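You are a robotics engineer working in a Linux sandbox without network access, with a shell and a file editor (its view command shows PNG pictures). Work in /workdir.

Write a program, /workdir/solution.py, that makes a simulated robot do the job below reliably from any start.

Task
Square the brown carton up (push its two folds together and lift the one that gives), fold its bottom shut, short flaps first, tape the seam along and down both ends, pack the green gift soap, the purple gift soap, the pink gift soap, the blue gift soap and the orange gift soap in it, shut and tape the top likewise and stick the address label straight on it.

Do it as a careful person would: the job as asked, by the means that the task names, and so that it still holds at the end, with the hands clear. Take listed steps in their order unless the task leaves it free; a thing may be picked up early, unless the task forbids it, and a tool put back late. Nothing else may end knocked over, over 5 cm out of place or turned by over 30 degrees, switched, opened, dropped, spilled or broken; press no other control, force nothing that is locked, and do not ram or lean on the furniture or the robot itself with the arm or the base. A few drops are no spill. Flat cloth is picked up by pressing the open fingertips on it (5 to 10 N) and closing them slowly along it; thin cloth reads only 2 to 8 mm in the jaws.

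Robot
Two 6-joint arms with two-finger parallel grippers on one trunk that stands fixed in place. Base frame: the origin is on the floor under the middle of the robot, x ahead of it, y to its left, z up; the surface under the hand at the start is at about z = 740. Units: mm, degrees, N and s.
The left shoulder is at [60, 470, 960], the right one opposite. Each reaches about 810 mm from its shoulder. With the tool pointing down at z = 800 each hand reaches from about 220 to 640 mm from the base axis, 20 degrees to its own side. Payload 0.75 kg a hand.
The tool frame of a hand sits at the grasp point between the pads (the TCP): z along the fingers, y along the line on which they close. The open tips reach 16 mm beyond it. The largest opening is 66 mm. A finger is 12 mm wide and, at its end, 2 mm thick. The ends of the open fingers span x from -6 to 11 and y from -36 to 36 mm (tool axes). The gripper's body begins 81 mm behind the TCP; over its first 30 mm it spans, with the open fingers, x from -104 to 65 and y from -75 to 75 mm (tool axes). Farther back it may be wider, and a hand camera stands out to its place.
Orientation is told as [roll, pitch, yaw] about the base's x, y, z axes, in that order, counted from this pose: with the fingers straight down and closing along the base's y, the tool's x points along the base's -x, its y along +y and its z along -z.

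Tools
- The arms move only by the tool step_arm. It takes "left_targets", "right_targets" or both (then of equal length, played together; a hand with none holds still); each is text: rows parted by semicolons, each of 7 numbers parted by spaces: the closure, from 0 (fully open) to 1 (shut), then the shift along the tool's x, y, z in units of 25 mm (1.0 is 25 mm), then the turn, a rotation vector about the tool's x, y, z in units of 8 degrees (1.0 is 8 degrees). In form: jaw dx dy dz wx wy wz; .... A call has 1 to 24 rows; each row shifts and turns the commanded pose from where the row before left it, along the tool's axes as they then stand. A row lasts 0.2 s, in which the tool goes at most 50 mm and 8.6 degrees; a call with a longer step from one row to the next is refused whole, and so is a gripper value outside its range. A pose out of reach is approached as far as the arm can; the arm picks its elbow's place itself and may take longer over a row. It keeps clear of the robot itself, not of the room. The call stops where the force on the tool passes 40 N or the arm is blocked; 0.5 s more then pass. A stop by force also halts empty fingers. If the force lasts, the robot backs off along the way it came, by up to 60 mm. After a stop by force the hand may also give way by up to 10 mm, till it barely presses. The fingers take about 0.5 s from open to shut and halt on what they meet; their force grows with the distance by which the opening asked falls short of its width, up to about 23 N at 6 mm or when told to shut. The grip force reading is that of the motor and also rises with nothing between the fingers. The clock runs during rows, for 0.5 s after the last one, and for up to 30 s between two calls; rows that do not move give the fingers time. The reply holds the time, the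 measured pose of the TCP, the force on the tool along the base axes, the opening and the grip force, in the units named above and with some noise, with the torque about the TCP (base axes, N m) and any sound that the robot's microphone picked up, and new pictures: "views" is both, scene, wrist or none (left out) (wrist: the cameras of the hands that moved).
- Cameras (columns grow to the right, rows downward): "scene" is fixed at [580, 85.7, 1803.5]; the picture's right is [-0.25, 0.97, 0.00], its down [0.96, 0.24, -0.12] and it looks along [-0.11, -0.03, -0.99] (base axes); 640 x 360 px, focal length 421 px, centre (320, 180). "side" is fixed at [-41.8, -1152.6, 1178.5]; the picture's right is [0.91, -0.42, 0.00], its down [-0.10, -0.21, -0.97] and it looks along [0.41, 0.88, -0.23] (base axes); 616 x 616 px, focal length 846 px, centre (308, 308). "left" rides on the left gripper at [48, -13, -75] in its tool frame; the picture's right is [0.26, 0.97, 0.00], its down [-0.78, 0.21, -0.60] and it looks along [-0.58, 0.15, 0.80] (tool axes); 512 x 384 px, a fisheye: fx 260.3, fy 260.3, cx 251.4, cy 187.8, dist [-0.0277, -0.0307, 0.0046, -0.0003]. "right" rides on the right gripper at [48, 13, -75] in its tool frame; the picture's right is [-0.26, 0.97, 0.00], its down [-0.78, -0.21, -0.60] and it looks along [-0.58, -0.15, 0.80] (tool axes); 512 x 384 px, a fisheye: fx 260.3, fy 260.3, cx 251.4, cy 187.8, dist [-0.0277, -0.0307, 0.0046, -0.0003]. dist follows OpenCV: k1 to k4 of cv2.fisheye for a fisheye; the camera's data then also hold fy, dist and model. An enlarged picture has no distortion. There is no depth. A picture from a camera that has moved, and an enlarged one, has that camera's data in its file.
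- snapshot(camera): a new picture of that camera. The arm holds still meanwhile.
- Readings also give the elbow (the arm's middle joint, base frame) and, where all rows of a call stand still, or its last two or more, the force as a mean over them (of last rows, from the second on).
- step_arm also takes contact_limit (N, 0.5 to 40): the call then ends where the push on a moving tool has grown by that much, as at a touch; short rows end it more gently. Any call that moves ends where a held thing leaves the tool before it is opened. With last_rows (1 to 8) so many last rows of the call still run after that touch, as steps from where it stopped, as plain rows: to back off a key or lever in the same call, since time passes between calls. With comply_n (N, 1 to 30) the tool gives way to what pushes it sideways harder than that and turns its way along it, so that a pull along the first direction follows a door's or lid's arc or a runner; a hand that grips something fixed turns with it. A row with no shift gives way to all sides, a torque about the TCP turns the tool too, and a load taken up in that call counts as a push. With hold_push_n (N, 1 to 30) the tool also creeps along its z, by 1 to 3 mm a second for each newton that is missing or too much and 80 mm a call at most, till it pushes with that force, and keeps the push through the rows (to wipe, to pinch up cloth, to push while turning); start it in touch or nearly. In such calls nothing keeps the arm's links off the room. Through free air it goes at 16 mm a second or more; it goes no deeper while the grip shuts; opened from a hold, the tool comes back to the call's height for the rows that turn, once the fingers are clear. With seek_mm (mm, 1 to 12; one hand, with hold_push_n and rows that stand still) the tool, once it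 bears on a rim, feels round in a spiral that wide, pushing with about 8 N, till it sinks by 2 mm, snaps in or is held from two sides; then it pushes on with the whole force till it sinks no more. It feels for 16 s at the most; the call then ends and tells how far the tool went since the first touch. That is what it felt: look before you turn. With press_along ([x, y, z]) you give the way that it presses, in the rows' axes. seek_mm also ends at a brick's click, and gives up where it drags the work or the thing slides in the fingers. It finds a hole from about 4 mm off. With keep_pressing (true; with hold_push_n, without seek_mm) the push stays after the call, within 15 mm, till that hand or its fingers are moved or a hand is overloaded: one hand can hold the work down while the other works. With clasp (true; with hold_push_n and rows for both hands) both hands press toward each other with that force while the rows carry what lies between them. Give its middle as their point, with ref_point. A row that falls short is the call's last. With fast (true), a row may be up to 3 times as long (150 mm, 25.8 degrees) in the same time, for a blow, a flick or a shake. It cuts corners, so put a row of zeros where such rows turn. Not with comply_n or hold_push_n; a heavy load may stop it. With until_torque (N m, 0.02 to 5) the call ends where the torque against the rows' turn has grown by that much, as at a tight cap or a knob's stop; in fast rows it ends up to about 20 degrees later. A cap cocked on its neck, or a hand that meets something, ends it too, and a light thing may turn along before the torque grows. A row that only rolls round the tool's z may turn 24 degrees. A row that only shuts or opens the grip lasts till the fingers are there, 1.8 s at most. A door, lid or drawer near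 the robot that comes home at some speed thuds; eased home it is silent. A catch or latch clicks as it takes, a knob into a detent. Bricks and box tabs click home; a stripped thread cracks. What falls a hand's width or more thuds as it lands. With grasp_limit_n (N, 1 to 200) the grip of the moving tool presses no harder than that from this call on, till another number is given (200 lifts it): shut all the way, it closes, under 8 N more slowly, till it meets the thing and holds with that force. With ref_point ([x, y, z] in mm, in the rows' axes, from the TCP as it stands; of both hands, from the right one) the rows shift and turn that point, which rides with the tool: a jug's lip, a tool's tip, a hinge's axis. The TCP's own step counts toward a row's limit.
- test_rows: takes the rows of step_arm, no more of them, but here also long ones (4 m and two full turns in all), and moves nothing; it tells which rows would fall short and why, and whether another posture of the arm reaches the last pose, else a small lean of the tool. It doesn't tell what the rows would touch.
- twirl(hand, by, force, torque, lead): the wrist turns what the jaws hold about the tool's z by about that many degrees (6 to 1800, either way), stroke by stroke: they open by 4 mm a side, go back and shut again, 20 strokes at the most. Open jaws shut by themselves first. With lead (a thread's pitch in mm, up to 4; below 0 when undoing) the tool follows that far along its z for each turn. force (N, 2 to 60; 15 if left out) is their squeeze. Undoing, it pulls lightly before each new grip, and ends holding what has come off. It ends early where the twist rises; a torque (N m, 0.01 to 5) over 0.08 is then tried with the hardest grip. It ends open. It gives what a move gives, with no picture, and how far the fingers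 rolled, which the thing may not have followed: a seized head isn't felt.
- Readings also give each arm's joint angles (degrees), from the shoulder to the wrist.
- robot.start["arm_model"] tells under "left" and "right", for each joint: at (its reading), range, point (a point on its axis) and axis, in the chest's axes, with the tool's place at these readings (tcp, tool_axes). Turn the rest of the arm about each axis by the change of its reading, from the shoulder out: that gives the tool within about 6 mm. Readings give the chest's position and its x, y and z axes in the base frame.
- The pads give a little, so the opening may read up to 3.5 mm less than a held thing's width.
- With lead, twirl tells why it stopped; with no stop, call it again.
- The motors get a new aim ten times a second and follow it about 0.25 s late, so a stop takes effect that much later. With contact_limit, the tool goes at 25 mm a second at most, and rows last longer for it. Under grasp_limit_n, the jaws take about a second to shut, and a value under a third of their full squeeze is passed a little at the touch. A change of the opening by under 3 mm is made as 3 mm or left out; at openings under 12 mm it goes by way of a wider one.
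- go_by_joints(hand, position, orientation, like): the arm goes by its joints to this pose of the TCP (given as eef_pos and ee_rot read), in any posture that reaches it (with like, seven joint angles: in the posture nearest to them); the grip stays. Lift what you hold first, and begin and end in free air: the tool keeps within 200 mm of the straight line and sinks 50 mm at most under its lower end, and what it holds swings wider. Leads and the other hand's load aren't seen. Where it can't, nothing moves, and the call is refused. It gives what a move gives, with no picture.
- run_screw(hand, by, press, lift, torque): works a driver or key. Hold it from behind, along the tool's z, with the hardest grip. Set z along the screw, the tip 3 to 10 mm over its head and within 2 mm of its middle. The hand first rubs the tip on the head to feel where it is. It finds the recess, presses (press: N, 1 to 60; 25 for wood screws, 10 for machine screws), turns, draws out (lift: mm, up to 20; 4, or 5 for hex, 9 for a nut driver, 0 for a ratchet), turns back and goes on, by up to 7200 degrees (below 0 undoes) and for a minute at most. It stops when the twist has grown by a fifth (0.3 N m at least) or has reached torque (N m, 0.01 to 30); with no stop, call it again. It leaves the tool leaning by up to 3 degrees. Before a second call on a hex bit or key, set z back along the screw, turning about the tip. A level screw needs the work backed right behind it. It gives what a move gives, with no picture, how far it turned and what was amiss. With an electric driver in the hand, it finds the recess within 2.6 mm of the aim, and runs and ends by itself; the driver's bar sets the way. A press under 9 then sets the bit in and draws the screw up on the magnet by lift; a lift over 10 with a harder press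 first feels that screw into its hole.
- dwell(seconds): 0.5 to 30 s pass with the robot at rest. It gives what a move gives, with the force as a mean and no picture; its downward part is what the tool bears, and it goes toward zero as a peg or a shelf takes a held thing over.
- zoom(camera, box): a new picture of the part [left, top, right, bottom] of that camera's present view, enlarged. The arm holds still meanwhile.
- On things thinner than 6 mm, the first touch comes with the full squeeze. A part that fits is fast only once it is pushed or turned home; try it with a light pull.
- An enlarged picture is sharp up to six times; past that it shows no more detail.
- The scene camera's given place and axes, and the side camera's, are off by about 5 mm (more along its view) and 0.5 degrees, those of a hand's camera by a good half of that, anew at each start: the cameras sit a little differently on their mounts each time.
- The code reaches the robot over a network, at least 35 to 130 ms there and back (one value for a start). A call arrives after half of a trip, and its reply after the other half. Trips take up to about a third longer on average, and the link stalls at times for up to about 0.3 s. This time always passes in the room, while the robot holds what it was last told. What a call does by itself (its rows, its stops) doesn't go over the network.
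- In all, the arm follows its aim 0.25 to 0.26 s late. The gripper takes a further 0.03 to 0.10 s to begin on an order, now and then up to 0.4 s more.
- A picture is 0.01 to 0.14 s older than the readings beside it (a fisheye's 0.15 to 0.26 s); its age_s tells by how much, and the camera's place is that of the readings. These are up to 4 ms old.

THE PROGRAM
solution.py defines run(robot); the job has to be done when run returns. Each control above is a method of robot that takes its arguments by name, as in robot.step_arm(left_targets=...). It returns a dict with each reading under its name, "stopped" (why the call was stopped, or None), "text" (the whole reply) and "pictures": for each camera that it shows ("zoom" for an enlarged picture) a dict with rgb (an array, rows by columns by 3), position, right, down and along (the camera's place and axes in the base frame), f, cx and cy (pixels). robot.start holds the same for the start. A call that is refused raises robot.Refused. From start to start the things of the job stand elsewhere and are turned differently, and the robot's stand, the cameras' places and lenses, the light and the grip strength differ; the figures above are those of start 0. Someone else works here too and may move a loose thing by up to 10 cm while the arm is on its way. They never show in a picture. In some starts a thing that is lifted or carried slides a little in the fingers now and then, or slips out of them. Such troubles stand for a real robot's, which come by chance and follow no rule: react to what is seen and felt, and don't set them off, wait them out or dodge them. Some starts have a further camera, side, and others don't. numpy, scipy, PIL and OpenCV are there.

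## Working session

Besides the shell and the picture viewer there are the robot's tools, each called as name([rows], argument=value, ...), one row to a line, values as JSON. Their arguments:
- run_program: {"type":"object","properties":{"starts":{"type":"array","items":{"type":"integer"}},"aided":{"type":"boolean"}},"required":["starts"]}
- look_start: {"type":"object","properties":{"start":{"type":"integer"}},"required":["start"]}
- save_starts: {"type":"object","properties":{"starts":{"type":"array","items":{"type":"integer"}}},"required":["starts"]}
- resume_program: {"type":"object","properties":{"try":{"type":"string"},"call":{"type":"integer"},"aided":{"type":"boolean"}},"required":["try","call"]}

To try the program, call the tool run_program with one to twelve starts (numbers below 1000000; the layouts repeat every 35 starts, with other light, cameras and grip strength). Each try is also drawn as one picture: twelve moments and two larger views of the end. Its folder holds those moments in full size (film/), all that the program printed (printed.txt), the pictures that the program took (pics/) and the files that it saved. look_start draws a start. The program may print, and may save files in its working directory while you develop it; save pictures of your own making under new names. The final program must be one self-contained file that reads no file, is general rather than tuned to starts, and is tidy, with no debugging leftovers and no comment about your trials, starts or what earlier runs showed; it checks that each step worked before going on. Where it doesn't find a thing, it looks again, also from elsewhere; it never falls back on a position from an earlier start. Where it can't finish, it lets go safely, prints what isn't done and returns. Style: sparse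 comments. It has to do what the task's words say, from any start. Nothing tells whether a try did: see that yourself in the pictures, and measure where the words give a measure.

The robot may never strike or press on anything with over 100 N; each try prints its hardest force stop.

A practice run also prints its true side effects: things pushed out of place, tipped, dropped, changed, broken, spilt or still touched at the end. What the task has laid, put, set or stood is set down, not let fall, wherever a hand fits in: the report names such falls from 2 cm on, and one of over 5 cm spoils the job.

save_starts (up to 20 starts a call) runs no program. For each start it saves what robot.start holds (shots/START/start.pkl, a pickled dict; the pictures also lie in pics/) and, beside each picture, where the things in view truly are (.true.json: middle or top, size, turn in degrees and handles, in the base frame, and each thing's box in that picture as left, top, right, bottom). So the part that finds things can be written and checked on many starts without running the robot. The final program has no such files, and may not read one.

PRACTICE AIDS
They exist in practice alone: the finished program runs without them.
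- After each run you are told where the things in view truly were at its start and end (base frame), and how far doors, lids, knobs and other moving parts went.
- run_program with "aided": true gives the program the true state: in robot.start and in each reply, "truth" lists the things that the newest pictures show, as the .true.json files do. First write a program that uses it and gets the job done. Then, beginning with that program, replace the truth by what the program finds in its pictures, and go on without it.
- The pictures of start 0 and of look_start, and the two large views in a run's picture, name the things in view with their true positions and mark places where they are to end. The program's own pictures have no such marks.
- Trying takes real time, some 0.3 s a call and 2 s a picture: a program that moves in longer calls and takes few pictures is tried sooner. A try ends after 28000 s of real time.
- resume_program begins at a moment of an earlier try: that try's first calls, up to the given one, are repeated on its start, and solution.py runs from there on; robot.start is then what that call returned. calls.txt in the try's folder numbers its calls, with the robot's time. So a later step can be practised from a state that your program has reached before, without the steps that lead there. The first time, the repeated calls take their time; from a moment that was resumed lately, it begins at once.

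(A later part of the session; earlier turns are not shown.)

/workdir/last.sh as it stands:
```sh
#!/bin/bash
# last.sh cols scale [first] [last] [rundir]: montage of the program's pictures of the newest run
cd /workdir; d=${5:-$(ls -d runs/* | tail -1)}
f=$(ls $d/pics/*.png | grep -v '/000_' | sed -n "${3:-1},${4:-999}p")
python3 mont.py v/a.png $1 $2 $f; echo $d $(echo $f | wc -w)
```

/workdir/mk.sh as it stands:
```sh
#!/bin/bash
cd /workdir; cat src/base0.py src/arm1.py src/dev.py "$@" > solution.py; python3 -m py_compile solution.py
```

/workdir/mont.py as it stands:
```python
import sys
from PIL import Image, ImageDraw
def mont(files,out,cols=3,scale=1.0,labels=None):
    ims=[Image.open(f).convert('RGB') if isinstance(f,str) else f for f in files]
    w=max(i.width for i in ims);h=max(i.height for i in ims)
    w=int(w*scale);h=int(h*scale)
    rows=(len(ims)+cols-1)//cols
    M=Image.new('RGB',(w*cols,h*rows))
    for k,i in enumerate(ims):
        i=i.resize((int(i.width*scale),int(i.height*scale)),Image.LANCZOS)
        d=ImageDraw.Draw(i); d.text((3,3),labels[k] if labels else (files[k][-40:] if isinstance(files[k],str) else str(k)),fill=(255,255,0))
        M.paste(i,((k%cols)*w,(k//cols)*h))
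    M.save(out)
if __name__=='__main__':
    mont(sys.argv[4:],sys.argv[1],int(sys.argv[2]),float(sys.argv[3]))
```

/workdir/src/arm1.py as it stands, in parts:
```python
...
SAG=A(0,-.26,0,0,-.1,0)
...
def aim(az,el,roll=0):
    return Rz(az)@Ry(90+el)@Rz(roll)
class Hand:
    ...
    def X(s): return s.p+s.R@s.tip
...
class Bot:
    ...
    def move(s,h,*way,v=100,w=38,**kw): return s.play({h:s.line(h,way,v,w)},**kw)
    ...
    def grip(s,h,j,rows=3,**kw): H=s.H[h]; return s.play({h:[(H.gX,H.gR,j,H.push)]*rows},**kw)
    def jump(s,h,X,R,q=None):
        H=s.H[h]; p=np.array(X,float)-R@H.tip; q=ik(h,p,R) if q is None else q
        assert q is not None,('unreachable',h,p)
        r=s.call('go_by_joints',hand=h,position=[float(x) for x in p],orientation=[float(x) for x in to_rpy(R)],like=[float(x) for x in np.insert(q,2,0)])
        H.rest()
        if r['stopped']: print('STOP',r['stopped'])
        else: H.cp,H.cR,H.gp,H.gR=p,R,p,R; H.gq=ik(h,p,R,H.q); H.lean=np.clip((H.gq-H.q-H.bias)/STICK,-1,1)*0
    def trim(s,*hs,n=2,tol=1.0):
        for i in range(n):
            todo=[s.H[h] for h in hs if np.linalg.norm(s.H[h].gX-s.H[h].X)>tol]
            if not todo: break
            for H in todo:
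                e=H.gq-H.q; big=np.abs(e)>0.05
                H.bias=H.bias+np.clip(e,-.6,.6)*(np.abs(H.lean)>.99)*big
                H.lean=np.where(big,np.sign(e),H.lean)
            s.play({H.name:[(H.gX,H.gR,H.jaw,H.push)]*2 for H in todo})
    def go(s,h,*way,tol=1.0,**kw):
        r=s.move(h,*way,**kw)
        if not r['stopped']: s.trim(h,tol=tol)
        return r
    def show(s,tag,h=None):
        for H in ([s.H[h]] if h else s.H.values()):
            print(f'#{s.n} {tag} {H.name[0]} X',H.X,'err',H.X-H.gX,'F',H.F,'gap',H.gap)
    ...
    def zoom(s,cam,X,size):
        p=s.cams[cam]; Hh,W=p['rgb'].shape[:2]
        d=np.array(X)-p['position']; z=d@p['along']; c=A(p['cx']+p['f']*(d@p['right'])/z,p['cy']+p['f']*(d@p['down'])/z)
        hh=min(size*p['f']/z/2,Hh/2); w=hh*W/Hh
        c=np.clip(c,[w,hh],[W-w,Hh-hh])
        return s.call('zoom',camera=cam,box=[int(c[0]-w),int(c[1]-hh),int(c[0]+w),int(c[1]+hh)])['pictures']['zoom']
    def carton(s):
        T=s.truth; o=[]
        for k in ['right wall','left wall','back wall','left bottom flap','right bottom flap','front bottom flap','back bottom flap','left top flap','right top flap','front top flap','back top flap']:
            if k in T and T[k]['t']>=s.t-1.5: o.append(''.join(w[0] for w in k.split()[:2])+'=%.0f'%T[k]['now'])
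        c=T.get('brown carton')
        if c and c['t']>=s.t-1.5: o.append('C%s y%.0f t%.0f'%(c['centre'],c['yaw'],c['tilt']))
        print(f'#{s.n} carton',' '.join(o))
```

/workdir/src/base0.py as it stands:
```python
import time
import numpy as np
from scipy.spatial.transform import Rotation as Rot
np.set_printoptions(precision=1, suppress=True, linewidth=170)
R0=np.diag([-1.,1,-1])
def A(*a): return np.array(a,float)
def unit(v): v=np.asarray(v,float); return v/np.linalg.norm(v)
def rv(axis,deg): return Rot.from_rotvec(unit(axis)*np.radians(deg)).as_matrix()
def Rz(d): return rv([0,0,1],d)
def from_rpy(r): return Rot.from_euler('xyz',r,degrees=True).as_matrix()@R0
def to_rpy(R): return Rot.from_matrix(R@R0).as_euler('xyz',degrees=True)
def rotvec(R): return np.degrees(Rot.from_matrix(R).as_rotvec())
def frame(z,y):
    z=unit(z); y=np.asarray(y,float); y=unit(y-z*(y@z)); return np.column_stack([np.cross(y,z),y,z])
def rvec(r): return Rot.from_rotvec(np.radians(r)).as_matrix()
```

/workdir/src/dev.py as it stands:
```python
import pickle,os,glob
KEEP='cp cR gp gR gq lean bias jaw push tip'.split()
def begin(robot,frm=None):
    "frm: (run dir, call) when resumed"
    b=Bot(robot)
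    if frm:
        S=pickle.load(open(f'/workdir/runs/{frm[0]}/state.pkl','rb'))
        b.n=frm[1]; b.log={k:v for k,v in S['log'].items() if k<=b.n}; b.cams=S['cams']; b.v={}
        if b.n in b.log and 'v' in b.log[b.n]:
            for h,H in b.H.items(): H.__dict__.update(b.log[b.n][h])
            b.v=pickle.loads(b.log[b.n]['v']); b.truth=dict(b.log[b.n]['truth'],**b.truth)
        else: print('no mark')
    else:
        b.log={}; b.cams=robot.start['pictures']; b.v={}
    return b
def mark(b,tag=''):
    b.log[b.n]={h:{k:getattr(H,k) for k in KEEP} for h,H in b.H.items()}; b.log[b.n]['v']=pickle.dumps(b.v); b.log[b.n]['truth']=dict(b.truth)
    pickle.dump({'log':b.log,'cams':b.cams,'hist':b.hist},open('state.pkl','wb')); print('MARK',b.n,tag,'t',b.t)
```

View /workdir/runs/017_start3/film.png

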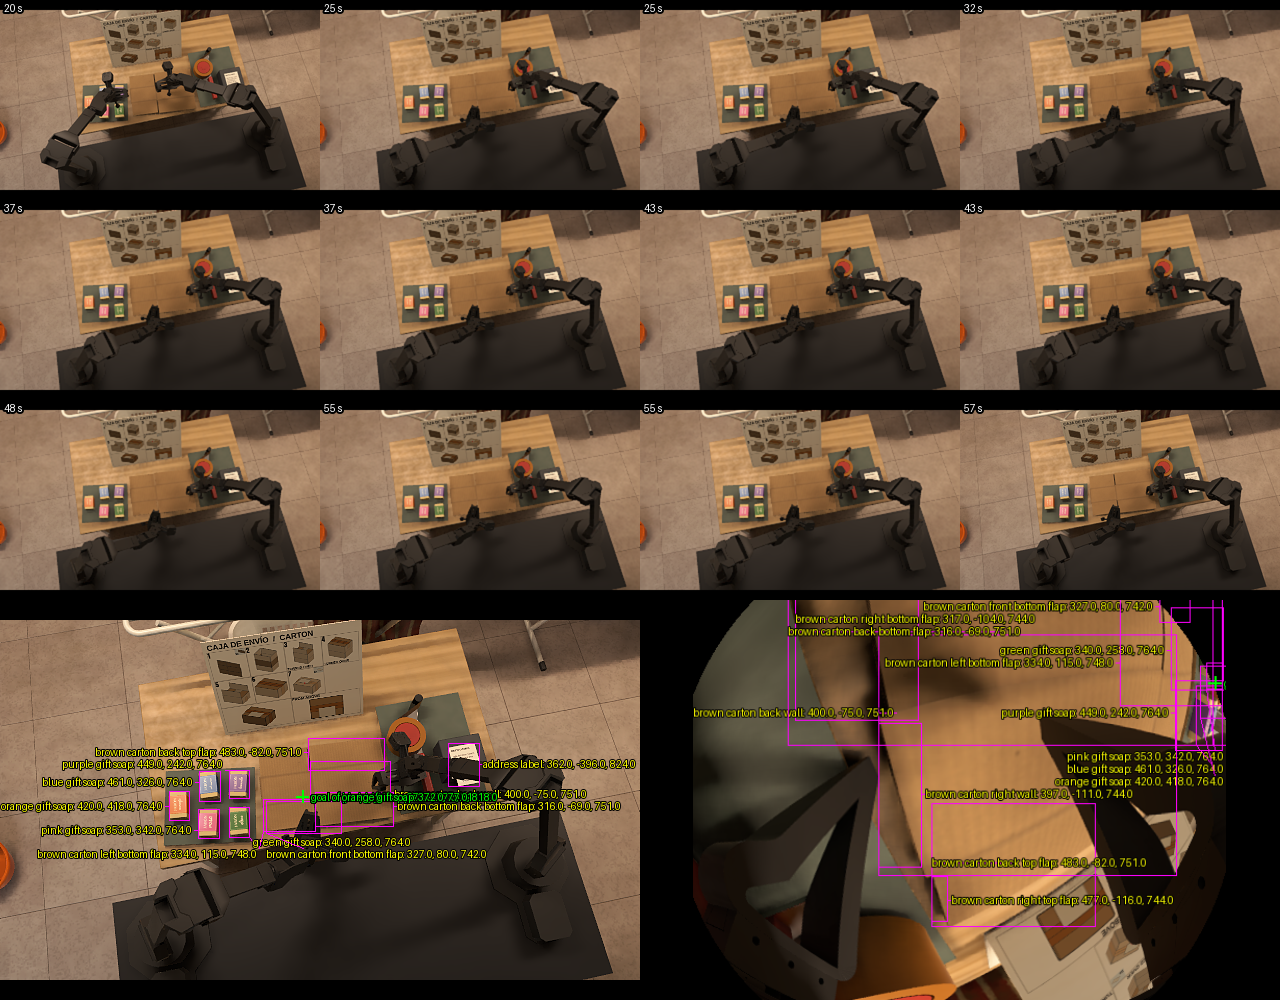

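```bash
cd /workdir; cat tab.py | head -30; python3 tab.py
```

```text
import json,pickle,numpy as np
for i in range(35):
    T={}
    for c in ['scene','left','right','side']:
        try:
            for t in json.load(open(f'shots/{i}/pics/000_{c}.true.json'))['things']: T.setdefault(t['name'],t)
        except FileNotFoundError: pass
    d=pickle.load(open(f'shots/{i}/start.pkl','rb'))
    ins=T.get('brown carton inside',{})
    bw=T.get('brown carton back wall',{})
    lb=T.get('address label',{})
    s=[T[k] for k in T if 'soap' in k]
    print(i,'in',ins.get('top'),ins.get('size'),ins.get('yaw'),'bw',bw.get('centre'),bw.get('axis'),'lab',lb.get('centre'),lb.get('yaw'),lb.get('size'),'soap',np.mean([x['centre'] for x in s],0).round(),s[0]['yaw'],s[0]['size'],len(s), 'cam',d['pictures']['scene']['position'],d['pictures']['scene']['f'],d['chest position'])
    if i==0: print(list(T))
    names=globals().setdefault('names',set()); names|=set(T)
print(names)
0 in [455.0, 65.0, 818.0] [208.0, 138.0] -90.0 bw [495.0, -85.0, 751.0] [-1.0, 0.0, 0.0] lab [435.0, -421.0, 824.0] -90.0 [76.0, 114.0, 0.0] soap [513. 310. 764.] -87.0 [78.0, 50.0, 30.0] 5 cam [ 580.    85.7 1803.5] 421.4 [0.1, 0.1, 960.1]
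['green gift soap', 'brown carton inside', 'purple gift soap', 'pink gift soap', 'blue gift soap', 'orange gift soap', 'address label', 'brown carton back bottom flap', 'brown carton front bottom flap', 'brown carton right bottom flap', 'brown carton left bottom flap', 'brown carton back wall', 'brown carton right wall', 'brown carton left wall', 'brown carton back top flap', 'brown carton front top flap']
1 in [311.0, 12.0, 818.0] [208.0, 138.0] -88.0 bw [355.0, -137.0, 751.0] [-1.0, -0.03, 0.0] lab [325.0, -515.0, 824.0] -91.0 [76.0, 114.0, 0.0] soap [537. 239. 764.] 5.0 [78.0, 50.0, 30.0] 5 cam [ 331.6   11.8 2212.2] 482.2 [-0.2, 0.0, 960.1]
2 in [409.0, 99.0, 818.0] [208.0, 138.0] -113.0 bw [386.0, -54.0, 751.0] [-0.92, 0.39, 0.0] lab [410.0, -429.0, 824.0] -92.0 [76.0, 114.0, 0.0] soap [499. 374. 764.] -81.0 [78.0, 50.0, 30.0] 5 cam [  55.7   58.2 1796.7] 494.5 [-0.0, -0.1, 959.9]
3 in [405.0, 65.0, 818.0] [208.0, 138.0] -90.0 bw [445.0, -85.0, 751.0] [-1.0, 0.0, 0.0] lab [362.0, -396.0, 824.0] -90.0 [76.0, 114.0, 0.0] soap [405. 320. 761.] -5.0 [78.0, 50.0, 30.0] 6 cam [  17.5   99.8 2135.6] 494.5 [-0.1, -0.1, 959.9]
4 in [406.0, 109.0, 818.0] [208.0, 138.0] -100.0 bw [420.0, -46.0, 751.0] [-0.99, 0.17, 0.0] lab [380.0, -380.0, 824.0] -91.0 [76.0, 114.0, 0.0] soap [432. 403. 761.] 96.0 [78.0, 50.0, 30.0] 6 cam [ -19.4  119.3 2150.4] 494.5 [-0.0, 0.1, 959.8]
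5 in [457.0, 68.0, 818.0] [208.0, 138.0] -104.0 bw [459.0, -87.0, 751.0] [-0.97, 0.25, 0.0] lab [421.0, -417.0, 824.0] -90.0 [76.0, 114.0, 0.0] soap [477. 348. 761.] -72.0 [78.0, 50.0, 30.0] 6 cam [ 208.7  248.  1770.6] 388.9 [-0.1, -0.1, 960.0]
6 in [420.0, -3.0, 818.0] [208.0, 138.0] -76.0 bw [496.0, -138.0, 751.0] [-0.97, -0.25, 0.0] lab [417.0, -476.0, 824.0] -91.0 [76.0, 114.0, 0.0] soap [647. 321. 764.] -171.0 [78.0, 50.0, 30.0] 5 cam [  48.2  223.2 2147.7] 494.5 [0.2, -0.1, 960.1]
7 in [371.0, 113.0, 818.0] [208.0, 138.0] -91.0 bw [408.0, -38.0, 751.0] [-1.0, 0.02, 0.0] lab [374.0, -345.0, 824.0] -90.0 [76.0, 114.0, 0.0] soap [432. 376. 764.] -2.0 [78.0, 50.0, 30.0] 5 cam [ 122.8  283.6 1768.5] 367.2 [0.1, 0.0, 959.8]
8 in [446.0, 82.0, 818.0] [208.0, 138.0] -88.0 bw [492.0, -66.0, 751.0] [-1.0, -0.04, 0.0] lab [390.0, -383.0, 824.0] -90.0 [76.0, 114.0, 0.0] soap [414. 373. 761.] -98.0 [78.0, 50.0, 30.0] 6 cam [ 162.8   45.4 1810. ] 494.5 [0.1, -0.1, 959.9]
9 in [412.0, 38.0, 818.0] [208.0, 138.0] -80.0 bw [477.0, -103.0, 751.0] [-0.99, -0.17, 0.0] lab [423.0, -426.0, 824.0] -90.0 [76.0, 114.0, 0.0] soap [514. 354. 764.] -177.0 [78.0, 50.0, 30.0] 5 cam [ 211.8   52.  1827.8] 494.5 [0.1, -0.1, 960.0]
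10 in [413.0, -67.0, 818.0] [208.0, 138.0] -92.0 bw [448.0, -219.0, 751.0] [-1.0, 0.03, 0.0] lab [366.0, -528.0, 824.0] -90.0 [76.0, 114.0, 0.0] soap [410. 234. 761.] -90.0 [78.0, 50.0, 30.0] 6 cam [ 595.8  -66.2 2174. ] 494.5 [-0.1, 0.3, 960.0]
11 in [414.0, 86.0, 818.0] [208.0, 138.0] -80.0 bw [479.0, -55.0, 751.0] [-0.98, -0.17, 0.0] lab [446.0, -379.0, 824.0] -92.0 [76.0, 114.0, 0.0] soap [498. 396. 764.] -93.0 [78.0, 50.0, 30.0] 5 cam [ 105.8  283.9 2128.4] 494.5 [0.2, 0.0, 960.1]
12 in [427.0, -18.0, 818.0] [208.0, 138.0] -97.0 bw [448.0, -171.0, 751.0] [-0.99, 0.12, 0.0] lab [376.0, -502.0, 824.0] -88.0 [76.0, 114.0, 0.0] soap [429. 249. 761.] -100.0 [78.0, 50.0, 30.0] 6 cam [ 168.   -19.  1806.2] 467.9 [-0.1, -0.0, 960.1]
13 in [368.0, -6.0, 818.0] [208.0, 138.0] -96.0 bw [391.0, -160.0, 751.0] [-0.99, 0.11, 0.0] lab [368.0, -500.0, 824.0] -89.0 [76.0, 114.0, 0.0] soap [454. 240. 761.] -82.0 [78.0, 50.0, 30.0] 6 cam [ 189.9  135.3 1775.5] 370.1 [0.1, 0.0, 960.1]
14 in [435.0, 93.0, 818.0] [208.0, 138.0] -85.0 bw [488.0, -52.0, 751.0] [-1.0, -0.09, 0.0] lab [418.0, -384.0, 824.0] -89.0 [76.0, 114.0, 0.0] soap [484. 405. 761.] -164.0 [78.0, 50.0, 30.0] 6 cam [ 220.3   45.  1837. ] 494.5 [-0.2, 0.0, 960.0]
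15 in [368.0, 4.0, 818.0] [208.0, 138.0] -77.0 bw [441.0, -133.0, 751.0] [-0.97, -0.23, 0.0] lab [343.0, -479.0, 824.0] -88.0 [76.0, 114.0, 0.0] soap [522. 302. 764.] 82.0 [78.0, 50.0, 30.0] 5 cam [ 550.4  124.6 1833.3] 372.1 [0.1, -0.2, 959.9]
16 in [371.0, 89.0, 818.0] [208.0, 138.0] -88.0 bw [416.0, -60.0, 751.0] [-1.0, -0.03, 0.0] lab [327.0, -374.0, 824.0] -90.0 [76.0, 114.0, 0.0] soap [391. 376. 761.] -91.0 [78.0, 50.0, 30.0] 6 cam [ 122.2  210.9 1785.1] 416.1 [-0.1, 0.1, 960.0]
17 in [437.0, 108.0, 818.0] [208.0, 138.0] -88.0 bw [482.0, -41.0, 751.0] [-1.0, -0.03, 0.0] lab [367.0, -367.0, 824.0] -88.0 [76.0, 114.0, 0.0] soap [430. 393. 764.] -75.0 [78.0, 50.0, 30.0] 5 cam [ -57.5 -167.6 2082.7] 494.5 [-0.2, 0.0, 960.0]
18 in [306.0, 69.0, 818.0] [208.0, 138.0] -87.0 bw [353.0, -78.0, 751.0] [-1.0, -0.05, 0.0] lab [331.0, -425.0, 824.0] -93.0 [76.0, 114.0, 0.0] soap [460. 344. 764.] -86.0 [78.0, 50.0, 30.0] 5 cam [ 105.9  226.  1796.3] 460.8 [-0.1, 0.1, 960.1]
19 in [434.0, 138.0, 818.0] [208.0, 138.0] -92.0 bw None None lab [430.0, -325.0, 824.0] -91.0 [76.0, 114.0, 0.0] soap [484. 412. 761.] -92.0 [78.0, 50.0, 30.0] 6 cam [ 222.5  -25.1 1903.3] 442.0 [0.0, 0.0, 960.1]
20 in [438.0, 70.0, 818.0] [208.0, 138.0] -85.0 bw [491.0, -76.0, 751.0] [-1.0, -0.09, 0.0] lab [372.0, -438.0, 824.0] -89.0 [76.0, 114.0, 0.0] soap [538. 352. 761.] 100.0 [78.0, 50.0, 30.0] 6 cam [ 132.3  106.  1824. ] 483.0 [0.2, 0.2, 960.1]
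21 in [374.0, 77.0, 818.0] [208.0, 138.0] -94.0 bw [404.0, -75.0, 751.0] [-1.0, 0.06, 0.0] lab [371.0, -405.0, 824.0] -88.0 [76.0, 114.0, 0.0] soap [490. 333. 764.] 84.0 [78.0, 50.0, 30.0] 5 cam [ 103.     4.4 1791.9] 494.5 [-0.1, -0.1, 960.2]
22 in [404.0, 90.0, 818.0] [208.0, 138.0] -68.0 bw [498.0, -34.0, 751.0] [-0.92, -0.38, 0.0] lab [419.0, -387.0, 824.0] -90.0 [76.0, 114.0, 0.0] soap [611. 410. 764.] -75.0 [78.0, 50.0, 30.0] 5 cam [ 153.2    8.6 1824.3] 410.0 [0.2, 0.1, 960.1]
23 in [422.0, 95.0, 818.0] [208.0, 138.0] -92.0 bw [456.0, -56.0, 751.0] [-1.0, 0.04, 0.0] lab [364.0, -383.0, 824.0] -91.0 [76.0, 114.0, 0.0] soap [417. 370. 764.] -78.0 [78.0, 50.0, 30.0] 5 cam [ 520.5  147.9 1820. ] 469.0 [0.0, -0.1, 960.0]
24 in [324.0, 80.0, 818.0] [208.0, 138.0] -76.0 bw [398.0, -56.0, 751.0] [-0.97, -0.24, 0.0] lab [318.0, -402.0, 824.0] -93.0 [76.0, 114.0, 0.0] soap [448. 350. 764.] -88.0 [78.0, 50.0, 30.0] 5 cam [  66.    11.1 1802.9] 470.8 [-0.1, 0.1, 960.1]
25 in [359.0, 133.0, 818.0] [208.0, 138.0] -85.0 bw [411.0, -13.0, 751.0] [-1.0, -0.08, 0.0] lab [331.0, -388.0, 824.0] -90.0 [76.0, 114.0, 0.0] soap [462. 381. 761.] -88.0 [78.0, 50.0, 30.0] 6 cam [ 160.1  233.2 1802.8] 452.7 [-0.1, 0.0, 960.2]
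26 in [364.0, 143.0, 818.0] [208.0, 138.0] -66.0 bw [461.0, 22.0, 751.0] [-0.91, -0.41, 0.0] lab [365.0, -337.0, 824.0] -89.0 [76.0, 114.0, 0.0] soap [459. 436. 761.] 73.0 [78.0, 50.0, 30.0] 6 cam [ 169.5  183.6 1816. ] 360.0 [0.1, -0.0, 960.0]
27 in [317.0, -57.0, 818.0] [208.0, 138.0] -88.0 bw [361.0, -205.0, 751.0] [-1.0, -0.03, 0.0] lab [335.0, -521.0, 824.0] -90.0 [76.0, 114.0, 0.0] soap [372. 242. 761.] -93.0 [78.0, 50.0, 30.0] 6 cam [  43.    21.2 1787.6] 472.4 [0.0, -0.2, 959.8]
28 in [427.0, -34.0, 818.0] [208.0, 138.0] -102.0 bw [434.0, -189.0, 751.0] [-0.98, 0.21, 0.0] lab [438.0, -535.0, 824.0] -87.0 [76.0, 114.0, 0.0] soap [534. 242. 764.] 80.0 [78.0, 50.0, 30.0] 5 cam [ 136.6  288.8 1989.1] 469.9 [-0.1, 0.0, 959.9]
29 in [384.0, -14.0, 818.0] [208.0, 138.0] -90.0 bw [424.0, -164.0, 751.0] [-1.0, 0.0, 0.0] lab [318.0, -480.0, 824.0] -91.0 [76.0, 114.0, 0.0] soap [357. 276. 761.] -88.0 [78.0, 50.0, 30.0] 6 cam [ 592.3  110.2 1787.8] 494.5 [0.0, -0.2, 960.1]
30 in [312.0, 62.0, 818.0] [208.0, 138.0] -100.0 bw [325.0, -92.0, 751.0] [-0.99, 0.17, 0.0] lab [329.0, -418.0, 824.0] -88.0 [76.0, 114.0, 0.0] soap [396. 349. 764.] -103.0 [78.0, 50.0, 30.0] 5 cam [  72.5  -16.9 1810.5] 493.9 [-0.0, -0.1, 960.0]
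31 in [375.0, 120.0, 818.0] [208.0, 138.0] -71.0 bw [461.0, -9.0, 751.0] [-0.95, -0.32, 0.0] lab [385.0, -371.0, 824.0] -90.0 [76.0, 114.0, 0.0] soap [618. 395. 764.] 6.0 [78.0, 50.0, 30.0] 5 cam [ 403.5  134.4 1871. ] 273.9 [0.0, -0.0, 960.0]
32 in [354.0, 59.0, 818.0] [208.0, 138.0] -86.0 bw [405.0, -87.0, 751.0] [-1.0, -0.08, 0.0] lab [319.0, -400.0, 824.0] -91.0 [76.0, 114.0, 0.0] soap [367. 323. 761.] -6.0 [78.0, 50.0, 30.0] 6 cam [  70.1  165.3 1813.7] 428.4 [-0.0, 0.1, 960.0]
33 in [436.0, 159.0, 818.0] [208.0, 138.0] -76.0 bw [511.0, 23.0, 751.0] [-0.97, -0.24, 0.0] lab [416.0, -311.0, 824.0] -90.0 [76.0, 114.0, 0.0] soap [483. 444. 761.] -2.0 [78.0, 50.0, 30.0] 6 cam [ 221.7 -177.  1777.1] 300.1 [-0.1, -0.1, 959.9]
34 in [383.0, 7.0, 820.0] [208.0, 138.0] -82.0 bw [444.0, -136.0, 754.0] [-0.99, -0.14, 0.0] lab [365.0, -435.0, 824.0] -91.0 [76.0, 114.0, 0.0] soap [383. 325. 761.] 12.0 [78.0, 50.0, 30.0] 6 cam [ 427.9   76.8 1846.2] 494.5 [0.0, -0.1, 960.0]
{'soap board', 'brown carton back bottom flap', 'label feeder', 'brown carton front bottom flap', 'brown carton left wall', 'brown carton right wall', 'tape board', 'red tape gun', 'orange gift soap', 'brown carton', 'pink gift soap', 'brown carton back top flap', 'brown carton right top flap', 'brown carton back wall', 'green gift soap', 'brown carton front top flap', 'brown carton left bottom flap', 'address label', 'purple gift soap', 'brown carton left top flap', 'brown carton right bottom flap', 'brown carton inside', 'blue gift soap'}
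```

```bash
cd /workdir; cat > src/e2.py <<'E'
def run(robot):
    b=begin(robot)
    C=A(470,65,740)
    def look(tag):
        b.zoom('side',C+[0,-50,90],480); b.carton(); b.show(tag)
    c=A(478,74,740); u=Rz(5)@A(0,1,0); n=A(u[1],-u[0],0)
    RL=aim(-10,58,90); RR=frame(aim(80,62)[:,2],u)
    b.R.tip=A(0,-33,16)
    tr=c+u*(-260-12)+n*-15; e=c-u*22-n*121
    b.jump('right',tr+[0,0,130],RR); b.jump('left',e+[0,0,130],RL)
    b.grip('left',1); b.grip('right',0)
    b.go('right',(tr+[0,0,25],)); b.show('r','right'); b.go('right',(tr+[0,0,7],),v=20); b.show('r','right')
    top=e+n*20
    b.go('left',(top+[0,0,30],)); b.show('l','left')
    for z in (22,18,14,10,6):
        b.move('left',(top+[0,0,z],),v=15); b.show('l','left')
    z0=b.L.X[2]; b.zoom('side',e,100)
    b.move('left',(top+[0,0,25],),v=30)
    p=e-n*12; b.go('left',(p+[0,0,25],),v=40); p[2]=z0-3; b.go('left',(p,),v=20); b.show('l','left'); b.zoom('side',e,100)
    b.go('left',(p+n*24,),v=15); b.show('l','left'); b.zoom('side',e,100); b.carton(); look('end')
    mark(b)
E
./mk.sh src/e2.py
```

```text
(no output)
```

run_program(starts=[20], aided=true)

```text
start 20: the program ran to its end; ended at 35 s after 32 calls; force stops 0; side effects: parcel left bottom is still touched; tape gun is still touched; picture: runs/018_start20/film.png
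truly, at the start (base frame, mm): brown carton middle [478.0, 74.0, 742.0], turned -85.0 degrees; green gift soap middle [615.0, 306.0, 764.0], turned 100.0 degrees; brown carton inside top [438.0, 70.0, 818.0], turned -85.0 degrees; purple gift soap middle [602.0, 415.0, 764.0], turned 93.0 degrees; pink gift soap middle [531.0, 296.0, 764.0], turned 95.0 degrees; blue gift soap middle [517.0, 405.0, 764.0], turned 102.0 degrees; orange gift soap middle [440.0, 340.0, 764.0], turned 99.0 degrees; address label middle [372.0, -438.0, 824.0], turned -89.0 degrees; brown carton back bottom flap middle [408.0, -83.0, 751.0], turned to 0.0 degrees (shut 90.0, open 0.0); brown carton right bottom flap middle [415.0, -118.0, 744.0], turned to -0.0 degrees (shut 90.0, open 0.0); brown carton front bottom flap middle [394.0, 66.0, 742.0], turned to 0.0 degrees (shut 90.0, open 0.0); brown carton back wall middle [491.0, -76.0, 751.0], turned to 178.0 degrees (shut 90.0, open 0.0); brown carton left bottom flap middle [395.0, 101.0, 748.0], turned to 0.0 degrees (shut 90.0, open 0.0); brown carton right wall middle [495.0, -111.0, 744.0], turned to 2.0 degrees (shut 90.0, open 0.0); soap board middle [524.0, 351.0, 744.0], turned 97.0 degrees; brown carton left wall middle [474.0, 109.0, 748.0], turned to 2.0 degrees (shut 90.0, open 0.0)
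truly, at the end (base frame, mm): brown carton middle [498.0, 74.0, 742.0], turned -90.0 degrees; green gift soap middle [615.0, 306.0, 764.0], turned 100.0 degrees; brown carton inside top [458.0, 74.0, 819.0], turned -90.0 degrees; purple gift soap middle [602.0, 415.0, 764.0], turned 93.0 degrees; pink gift soap middle [531.0, 296.0, 764.0], turned 95.0 degrees; blue gift soap middle [517.0, 405.0, 764.0], turned 102.0 degrees; orange gift soap middle [440.0, 340.0, 764.0], turned 99.0 degrees; address label middle [372.0, -438.0, 824.0], turned -89.0 degrees; brown carton front bottom flap middle [414.0, 74.0, 742.0], turned to -0.0 degrees (shut 90.0, open 0.0); brown carton right wall middle [497.0, -111.0, 744.0], turned to 2.0 degrees (shut 90.0, open 0.0); brown carton left bottom flap middle [418.0, 109.0, 748.0], turned to 0.4 degrees (shut 90.0, open 0.0); brown carton right bottom flap middle [417.0, -111.0, 744.0], turned to -0.0 degrees (shut 90.0, open 0.0); brown carton back wall middle [497.0, -76.0, 751.0], turned to 178.0 degrees (shut 90.0, open 0.0); brown carton back bottom flap middle [413.0, -76.0, 751.0], turned to 0.0 degrees (shut 90.0, open 0.0); brown carton right top flap middle [577.0, -112.0, 744.0], turned to -0.0 degrees (shut 90.0, open 0.0); red tape gun middle [457.0, -309.0, 781.0], turned 1.0 degrees
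truly, parts that move: brown carton back bottom flap turns from 90 (shut) to 0 (open) degrees: 0 at the start, 0 to 0 on the way, 0 at the end; brown carton right bottom flap turns from 90 (shut) to 0 (open) degrees: -0 at the start, -0 to -0 on the way, -0 at the end; brown carton front bottom flap turns from 90 (shut) to 0 (open) degrees: 0 at the start, 0 to 0 on the way, -0 at the end; brown carton back wall turns from 90 (shut) to 0 (open) degrees: 178 at the start, 178 to 178 on the way, 178 at the end; brown carton left bottom flap turns from 90 (shut) to 0 (open) degrees: 0 at the start, 0 to 0.4 on the way, 0.4 at the end; brown carton right wall turns from 90 (shut) to 0 (open) degrees: 2 at the start, 2 to 2 on the way, 2 at the end; brown carton left wall turns from 90 (shut) to 0 (open) degrees: 2 at the start, 2 to 2 on the way, 2 at the end; brown carton back top flap turns from 90 (shut) to 0 (open) degrees: 0 at the start, 0 to 0 on the way, 0 at the end
#7 r r X [ 485.1 -198.2  761.9] err [-1.6  0.  -3.1] F [ 2.1  2.  -7.5] gap 65.9
#10 r r X [ 485.3 -190.3  750.5] err [-1.5  7.9  3.5] F [ 0.9  6.9 11.1] gap 63.8
#13 l l X [378.6  43.  768.2] err [-0.7 -0.3 -1.8] F [-1.3  3.5 -5.6] gap 0.0
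#14 l l X [379.5  42.2 763.2] err [ 0.2 -1.   1.2] F [-5.6  9.2  5.4] gap 0.0
#15 l l X [380.2  42.5 758.7] err [ 0.9 -0.7  0.7] F [-5.5  9.   4.9] gap 0.0
#16 l l X [380.6  41.9 756.6] err [ 1.3 -1.4  2.6] F [-3.2  6.9  5.1] gap 0.0
#17 l l X [380.6  41.9 752.4] err [ 1.3 -1.4  2.4] F [-5.  10.5  6.6] gap 0.0
#18 l l X [381.8  40.6 751.9] err [ 2.5 -2.7  5.9] F [-6.3 10.9 10.7] gap 0.0
#26 l l X [346.1  41.9 747.9] err [-1.3  1.4 -1. ] F [-1.1  1.6  1.5] gap 0.0
#30 l l X [371.6  42.7 748. ] err [ 0.3  0.1 -0.9] F [ 2.  -6.7 -5. ] gap 0.0
#31 carton rw=2 lw=2 bw=178 lb=0 rb=-0 fb=-0 bb=0 C[498.0, 74.0, 742.0] y-90 t0
#32 carton rw=2 lw=2 bw=178 lb=0 rb=-0 fb=-0 bb=0 C[498.0, 74.0, 742.0] y-90 t0
#32 end l X [371.6  42.7 748. ] err [ 0.3  0.1 -0.9] F [ 2.  -6.7 -5. ] gap 0.0
#32 end r X [ 485.  -192.5  749. ] err [-1.8  5.8  2. ] F [ 0.2  6.5 10.4] gap 64.5
MARK 32  t 35.3
```

```bash
cd /workdir; ./last.sh 2 0.9 1 4
```

```text
runs/018_start20 4
```

View /workdir/v/a.png

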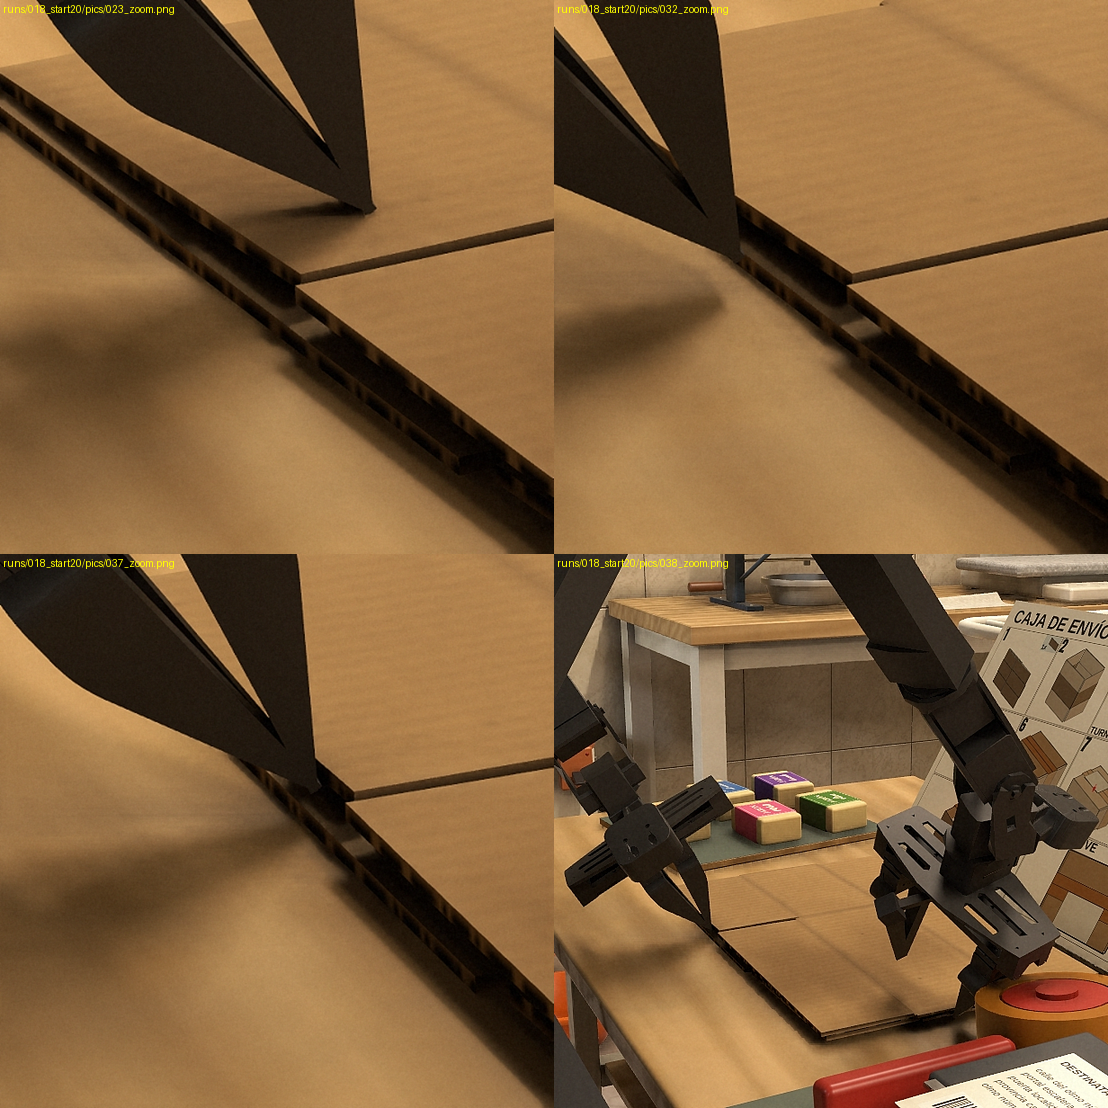

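```bash
cd /workdir; cat > src/e2.py <<'E'
def run(robot):
    b=begin(robot,('018_start20',32))
    C=A(470,65,740)
    def look(tag):
        b.zoom('side',C+[0,-50,90],480); b.carton(); b.show(tag)
    X=b.L.gX; b.move('left',(X+[0,0,-6],None,None,[0,0,-3]),v=15); b.show('down','left'); b.zoom('side',X,100)
    p0=A(487,-184,746)
    b.move('right',(p0,None,None,[0,2,0]),v=15); b.show('in','right'); mark(b)
    def arc(t): return (p0+A(0,150*(np.cos(np.radians(2))-np.cos(np.radians(t))),150*(np.sin(np.radians(t))-np.sin(np.radians(2)))),)
    t0=2
    for t1 in (8,16,30):
        b.move('right',*[arc(t) for t in np.linspace(t0,t1,5)[1:]],v=30); t0=t1
        look(t1); mark(b)
E
./mk.sh src/e2.py
```

```text
(no output)
```

resume_program(try="018_start20", call=32, aided=true)

```text
start 20: the program ran to its end; ended at 44 s after 9 calls; force stops 0; side effects: parcel front bottom is still touched; picture: runs/019_start20/film.png
truly, at the start (base frame, mm): brown carton middle [478.0, 74.0, 742.0], turned -85.0 degrees; green gift soap middle [615.0, 306.0, 764.0], turned 100.0 degrees; brown carton inside top [438.0, 70.0, 818.0], turned -85.0 degrees; purple gift soap middle [602.0, 415.0, 764.0], turned 93.0 degrees; pink gift soap middle [531.0, 296.0, 764.0], turned 95.0 degrees; blue gift soap middle [517.0, 405.0, 764.0], turned 102.0 degrees; orange gift soap middle [440.0, 340.0, 764.0], turned 99.0 degrees; address label middle [372.0, -438.0, 824.0], turned -89.0 degrees; brown carton back bottom flap middle [408.0, -83.0, 751.0], turned to 0.0 degrees (shut 90.0, open 0.0); brown carton right bottom flap middle [415.0, -118.0, 744.0], turned to -0.0 degrees (shut 90.0, open 0.0); brown carton front bottom flap middle [394.0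, 66.0, 742.0], turned to 0.0 degrees (shut 90.0, open 0.0); brown carton back wall middle [491.0, -76.0, 751.0], turned to 178.0 degrees (shut 90.0, open 0.0); brown carton left bottom flap middle [395.0, 101.0, 748.0], turned to 0.0 degrees (shut 90.0, open 0.0); brown carton right wall middle [495.0, -111.0, 744.0], turned to 2.0 degrees (shut 90.0, open 0.0); soap board middle [524.0, 351.0, 744.0], turned 97.0 degrees; brown carton left wall middle [474.0, 109.0, 748.0], turned to 2.0 degrees (shut 90.0, open 0.0)
truly, at the end (base frame, mm): brown carton middle [499.0, 73.0, 742.0], turned -90.0 degrees; green gift soap middle [615.0, 306.0, 764.0], turned 100.0 degrees; brown carton inside top [459.0, 73.0, 819.0], turned -90.0 degrees; purple gift soap middle [602.0, 415.0, 764.0], turned 93.0 degrees; pink gift soap middle [531.0, 296.0, 764.0], turned 95.0 degrees; blue gift soap middle [517.0, 405.0, 764.0], turned 102.0 degrees; orange gift soap middle [440.0, 340.0, 764.0], turned 99.0 degrees; address label middle [372.0, -438.0, 824.0], turned -89.0 degrees; brown carton front bottom flap middle [415.0, 73.0, 742.0], turned to -0.0 degrees (shut 90.0, open 0.0); brown carton left bottom flap middle [419.0, 108.0, 748.0], turned to 0.4 degrees (shut 90.0, open 0.0); brown carton right wall middle [498.0, -112.0, 744.0], turned to 2.0 degrees (shut 90.0, open 0.0); brown carton back wall middle [498.0, -77.0, 751.0], turned to 178.0 degrees (shut 90.0, open 0.0); brown carton right bottom flap middle [418.0, -112.0, 744.0], turned to -0.0 degrees (shut 90.0, open 0.0); brown carton back bottom flap middle [414.0, -76.0, 751.0], turned to 0.0 degrees (shut 90.0, open 0.0); brown carton left wall middle [499.0, 108.0, 748.0], turned to 2.0 degrees (shut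 90.0, open 0.0); brown carton back top flap middle [582.0, -77.0, 751.0], turned to 0.0 degrees (shut 90.0, open 0.0)
truly, parts that move: brown carton back bottom flap turns from 90 (shut) to 0 (open) degrees: 0 at the start, 0 to 0 on the way, 0 at the end; brown carton right bottom flap turns from 90 (shut) to 0 (open) degrees: -0 at the start, -0 to -0 on the way, -0 at the end; brown carton front bottom flap turns from 90 (shut) to 0 (open) degrees: 0 at the start, 0 to 0 on the way, -0 at the end; brown carton back wall turns from 90 (shut) to 0 (open) degrees: 178 at the start, 178 to 178 on the way, 178 at the end; brown carton left bottom flap turns from 90 (shut) to 0 (open) degrees: 0 at the start, 0 to 0.4 on the way, 0.4 at the end; brown carton right wall turns from 90 (shut) to 0 (open) degrees: 2 at the start, 2 to 2 on the way, 2 at the end; brown carton left wall turns from 90 (shut) to 0 (open) degrees: 2 at the start, 2 to 2 on the way, 2 at the end; brown carton back top flap turns from 90 (shut) to 0 (open) degrees: 0 at the start, 0 to 0 on the way, 0 at the end
#33 down l X [372.   43.5 744.1] err [0.6 0.9 1.2] F [-6.5  9.7 10.3] gap 0.0
#35 in r X [ 485.2 -187.5  743.1] err [-1.8 -3.5 -2.9] F [-12.1  -7.2  10.3] gap 65.7
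MARK 35  t 38.2
#37 carton rw=2 lw=2 bw=178 lb=0 rb=-0 fb=-0 bb=0 bt=0 C[499.0, 73.0, 742.0] y-90 t0
#37 8 l X [372.2  43.2 744. ] err [0.9 0.7 1.1] F [-5.4  8.  10.7] gap 0.0
#37 8 r X [ 483.1 -189.2  748.1] err [ -3.9  -6.6 -13.6] F [ 0.2  1.1 -8.1] gap 65.9
MARK 37  t 39.6
#39 carton rw=2 lw=2 bw=178 lb=0 rb=-0 fb=-0 bb=0 bt=0 C[499.0, 73.0, 742.0] y-90 t0
#39 16 l X [372.2  43.2 744. ] err [0.9 0.7 1.1] F [-4.7  8.6  9.5] gap 0.0
#39 16 r X [ 484.2 -186.2  769.6] err [ -2.8  -7.9 -12.6] F [ 1.7  0.5 -8. ] gap 65.9
MARK 39  t 41.1
#41 carton rw=2 lw=2 bw=178 lb=0 rb=-0 fb=-0 bb=0 bt=0 C[499.0, 73.0, 742.0] y-90 t0
#41 30 l X [372.2  43.2 744. ] err [0.9 0.7 1.1] F [-6.3  8.   9.3] gap 0.0
#41 30 r X [ 484.8 -171.   801.1] err [ -2.2  -7.  -14.7] F [ 1.8  1.3 -8.4] gap 65.9
MARK 41  t 43.4
```

```bash
cd /workdir; ./last.sh 2 0.8 5 8
```

```text
runs/019_start20 1
```

View /workdir/v/a.png

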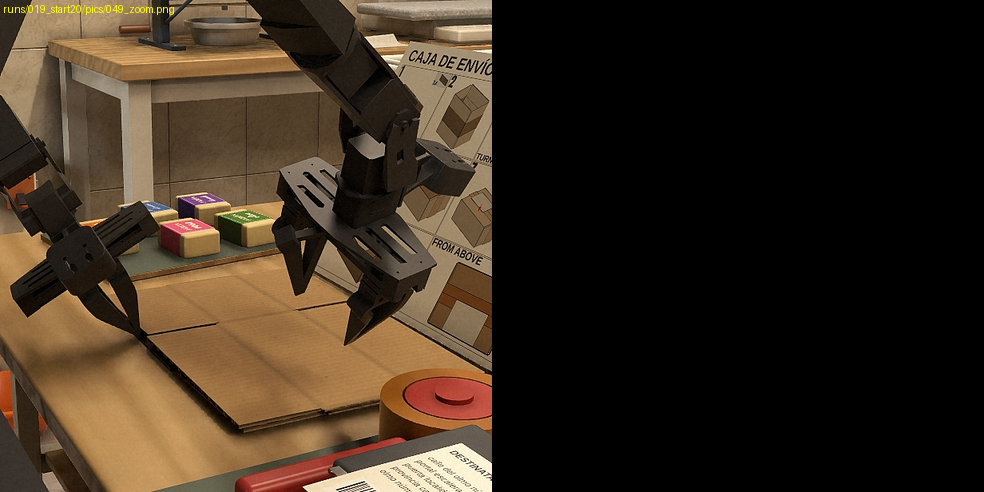

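```bash
cd /workdir; python3 - <<'E'
s=open('src/arm1.py').read()
s=s.replace("H.bias=H.bias+np.clip(e,-.6,.6)*(np.abs(H.lean)>.99)*big","H.bias=SAG+np.clip(H.bias-SAG+.7*e*(np.abs(H.lean)>.99)*big,-.25,.25)")
open('src/arm1.py','w').write(s)
E
cat > src/e2.py <<'E'
def run(robot):
    b=begin(robot,('019_start20',35))
    C=A(470,65,740)
    def look(tag):
        b.zoom('side',C+[0,-50,90],480); b.carton(); b.show(tag)
    b.R.bias=SAG.copy()
    p0=A(487,-180,746)
    b.move('right',(p0,None,None,[0,2,0]),v=15); b.show('in','right'); b.zoom('side',p0,100); mark(b)
    def arc(t): return (p0+A(0,150*(np.cos(np.radians(2))-np.cos(np.radians(t))),150*(np.sin(np.radians(t))-np.sin(np.radians(2)))),)
    t0=2
    for t1 in (8,16,30):
        b.move('right',*[arc(t) for t in np.linspace(t0,t1,5)[1:]],v=30); t0=t1
        look(t1); mark(b)
E
./mk.sh src/e2.py; cat > last.sh <<'E'
#!/bin/bash
# last.sh cols scale [n] [rundir]: montage of the last n pictures of the newest run
cd /workdir; d=${4:-$(ls -d runs/* | tail -1)}
f=$(ls $d/pics/*.png | grep -v '/000_' | tail -${3:-4})
python3 mont.py v/a.png $1 $2 $f; echo $d $(echo $f | wc -w)
E
```

```text
(no output)
```

resume_program(try="019_start20", call=35, aided=true)

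```text
start 20: the program ran to its end; ended at 45 s after 8 calls; force stops 0; side effects: parcel right is still touched; parcel front bottom is still touched; picture: runs/020_start20/film.png
truly, at the start (base frame, mm): brown carton middle [478.0, 74.0, 742.0], turned -85.0 degrees; green gift soap middle [615.0, 306.0, 764.0], turned 100.0 degrees; brown carton inside top [438.0, 70.0, 818.0], turned -85.0 degrees; purple gift soap middle [602.0, 415.0, 764.0], turned 93.0 degrees; pink gift soap middle [531.0, 296.0, 764.0], turned 95.0 degrees; blue gift soap middle [517.0, 405.0, 764.0], turned 102.0 degrees; orange gift soap middle [440.0, 340.0, 764.0], turned 99.0 degrees; address label middle [372.0, -438.0, 824.0], turned -89.0 degrees; brown carton back bottom flap middle [408.0, -83.0, 751.0], turned to 0.0 degrees (shut 90.0, open 0.0); brown carton right bottom flap middle [415.0, -118.0, 744.0], turned to -0.0 degrees (shut 90.0, open 0.0); brown carton front bottom flap middle [394.0, 66.0, 742.0], turned to 0.0 degrees (shut 90.0, open 0.0); brown carton back wall middle [491.0, -76.0, 751.0], turned to 178.0 degrees (shut 90.0, open 0.0); brown carton left bottom flap middle [395.0, 101.0, 748.0], turned to 0.0 degrees (shut 90.0, open 0.0); brown carton right wall middle [495.0, -111.0, 744.0], turned to 2.0 degrees (shut 90.0, open 0.0); soap board middle [524.0, 351.0, 744.0], turned 97.0 degrees; brown carton left wall middle [474.0, 109.0, 748.0], turned to 2.0 degrees (shut 90.0, open 0.0)
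truly, at the end (base frame, mm): brown carton middle [500.0, 77.0, 746.0], turned -89.0 degrees; green gift soap middle [615.0, 306.0, 764.0], turned 100.0 degrees; brown carton inside top [458.0, 76.0, 821.0], turned -89.0 degrees; purple gift soap middle [602.0, 415.0, 764.0], turned 93.0 degrees; pink gift soap middle [531.0, 296.0, 764.0], turned 95.0 degrees; blue gift soap middle [517.0, 405.0, 764.0], turned 102.0 degrees; orange gift soap middle [440.0, 340.0, 764.0], turned 99.0 degrees; address label middle [372.0, -438.0, 824.0], turned -89.0 degrees; brown carton front bottom flap middle [416.0, 76.0, 743.0], turned to -0.0 degrees (shut 90.0, open 0.0); brown carton right wall middle [502.0, -102.0, 776.0], turned to 23.5 degrees (shut 90.0, open 0.0); brown carton left bottom flap middle [418.0, 118.0, 777.0], turned to 0.4 degrees (shut 90.0, open 0.0); brown carton back wall middle [500.0, -60.0, 809.0], turned to 156.5 degrees (shut 90.0, open 0.0); brown carton right bottom flap middle [422.0, -104.0, 773.0], turned to -0.0 degrees (shut 90.0, open 0.0); brown carton back bottom flap middle [417.0, -62.0, 807.0], turned to 0.0 degrees (shut 90.0, open 0.0); brown carton right top flap middle [582.0, -101.0, 778.0], turned to -0.0 degrees (shut 90.0, open 0.0); brown carton back top flap middle [584.0, -59.0, 812.0], turned to 0.0 degrees (shut 90.0, open 0.0)
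truly, parts that move: brown carton back bottom flap turns from 90 (shut) to 0 (open) degrees: 0 at the start, 0 to 0 on the way, 0 at the end; brown carton right bottom flap turns from 90 (shut) to 0 (open) degrees: -0 at the start, -0 to -0 on the way, -0 at the end; brown carton front bottom flap turns from 90 (shut) to 0 (open) degrees: 0 at the start, 0 to 0 on the way, -0 at the end; brown carton back wall turns from 90 (shut) to 0 (open) degrees: 178 at the start, 156.5 to 178 on the way, 156.5 at the end; brown carton left bottom flap turns from 90 (shut) to 0 (open) degrees: 0 at the start, 0 to 0.4 on the way, 0.4 at the end; brown carton right wall turns from 90 (shut) to 0 (open) degrees: 2 at the start, 2 to 23.5 on the way, 23.5 at the end; brown carton left wall turns from 90 (shut) to 0 (open) degrees: 2 at the start, 2 to 2 on the way, 2 at the end; brown carton right top flap turns from 90 (shut) to 0 (open) degrees: -0 at the start, -0 to -0 on the way, -0 at the end
#36 in r X [ 486.4 -185.9  743.2] err [-0.6 -5.9 -2.8] F [-11.2  -8.8  16.1] gap 65.9
MARK 37  t 39.2
#39 carton rw=5 bw=175 lb=0 rb=-0 fb=-0 bb=0 rt=-0 bt=0 C[499.0, 74.0, 742.0] y-90 t0
#39 8 l X [372.7  43.5 744. ] err [1.4 1.  1.1] F [-6.1  8.   9.9] gap 0.0
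#39 8 r X [ 485.3 -185.1  750. ] err [ -1.7  -6.5 -11.6] F [ 8.3  0.8 -9.1] gap 65.9
MARK 39  t 40.7
#41 carton rw=11 bw=169 lb=0 rb=-0 fb=-0 bb=0 rt=-0 bt=0 C[499.0, 74.0, 743.0] y-90 t0
#41 16 l X [372.7  43.5 744. ] err [1.4 1.  1.1] F [-5.4  8.4 10.8] gap 0.0
#41 16 r X [ 484.2 -183.2  767.5] err [ -2.8  -8.9 -14.6] F [ 2.5 -2.3 -8.7] gap 65.9
MARK 41  t 42.2
#43 carton rw=24 bw=156 lb=0 rb=-0 fb=-0 bb=0 rt=-0 bt=0 C[500.0, 77.0, 746.0] y-89 t2
#43 30 l X [374.1  44.4 743.8] err [2.8 1.8 0.9] F [-5.3  9.4  9.4] gap 0.0
#43 30 r X [ 487.7 -171.1  801.5] err [  0.7 -11.1 -14.3] F [ 2.9 -4.4 -8.8] gap 65.9
MARK 43  t 44.5
```

```bash
cd /workdir; ./last.sh 2 0.8 4
```

```text
runs/020_start20 4
```

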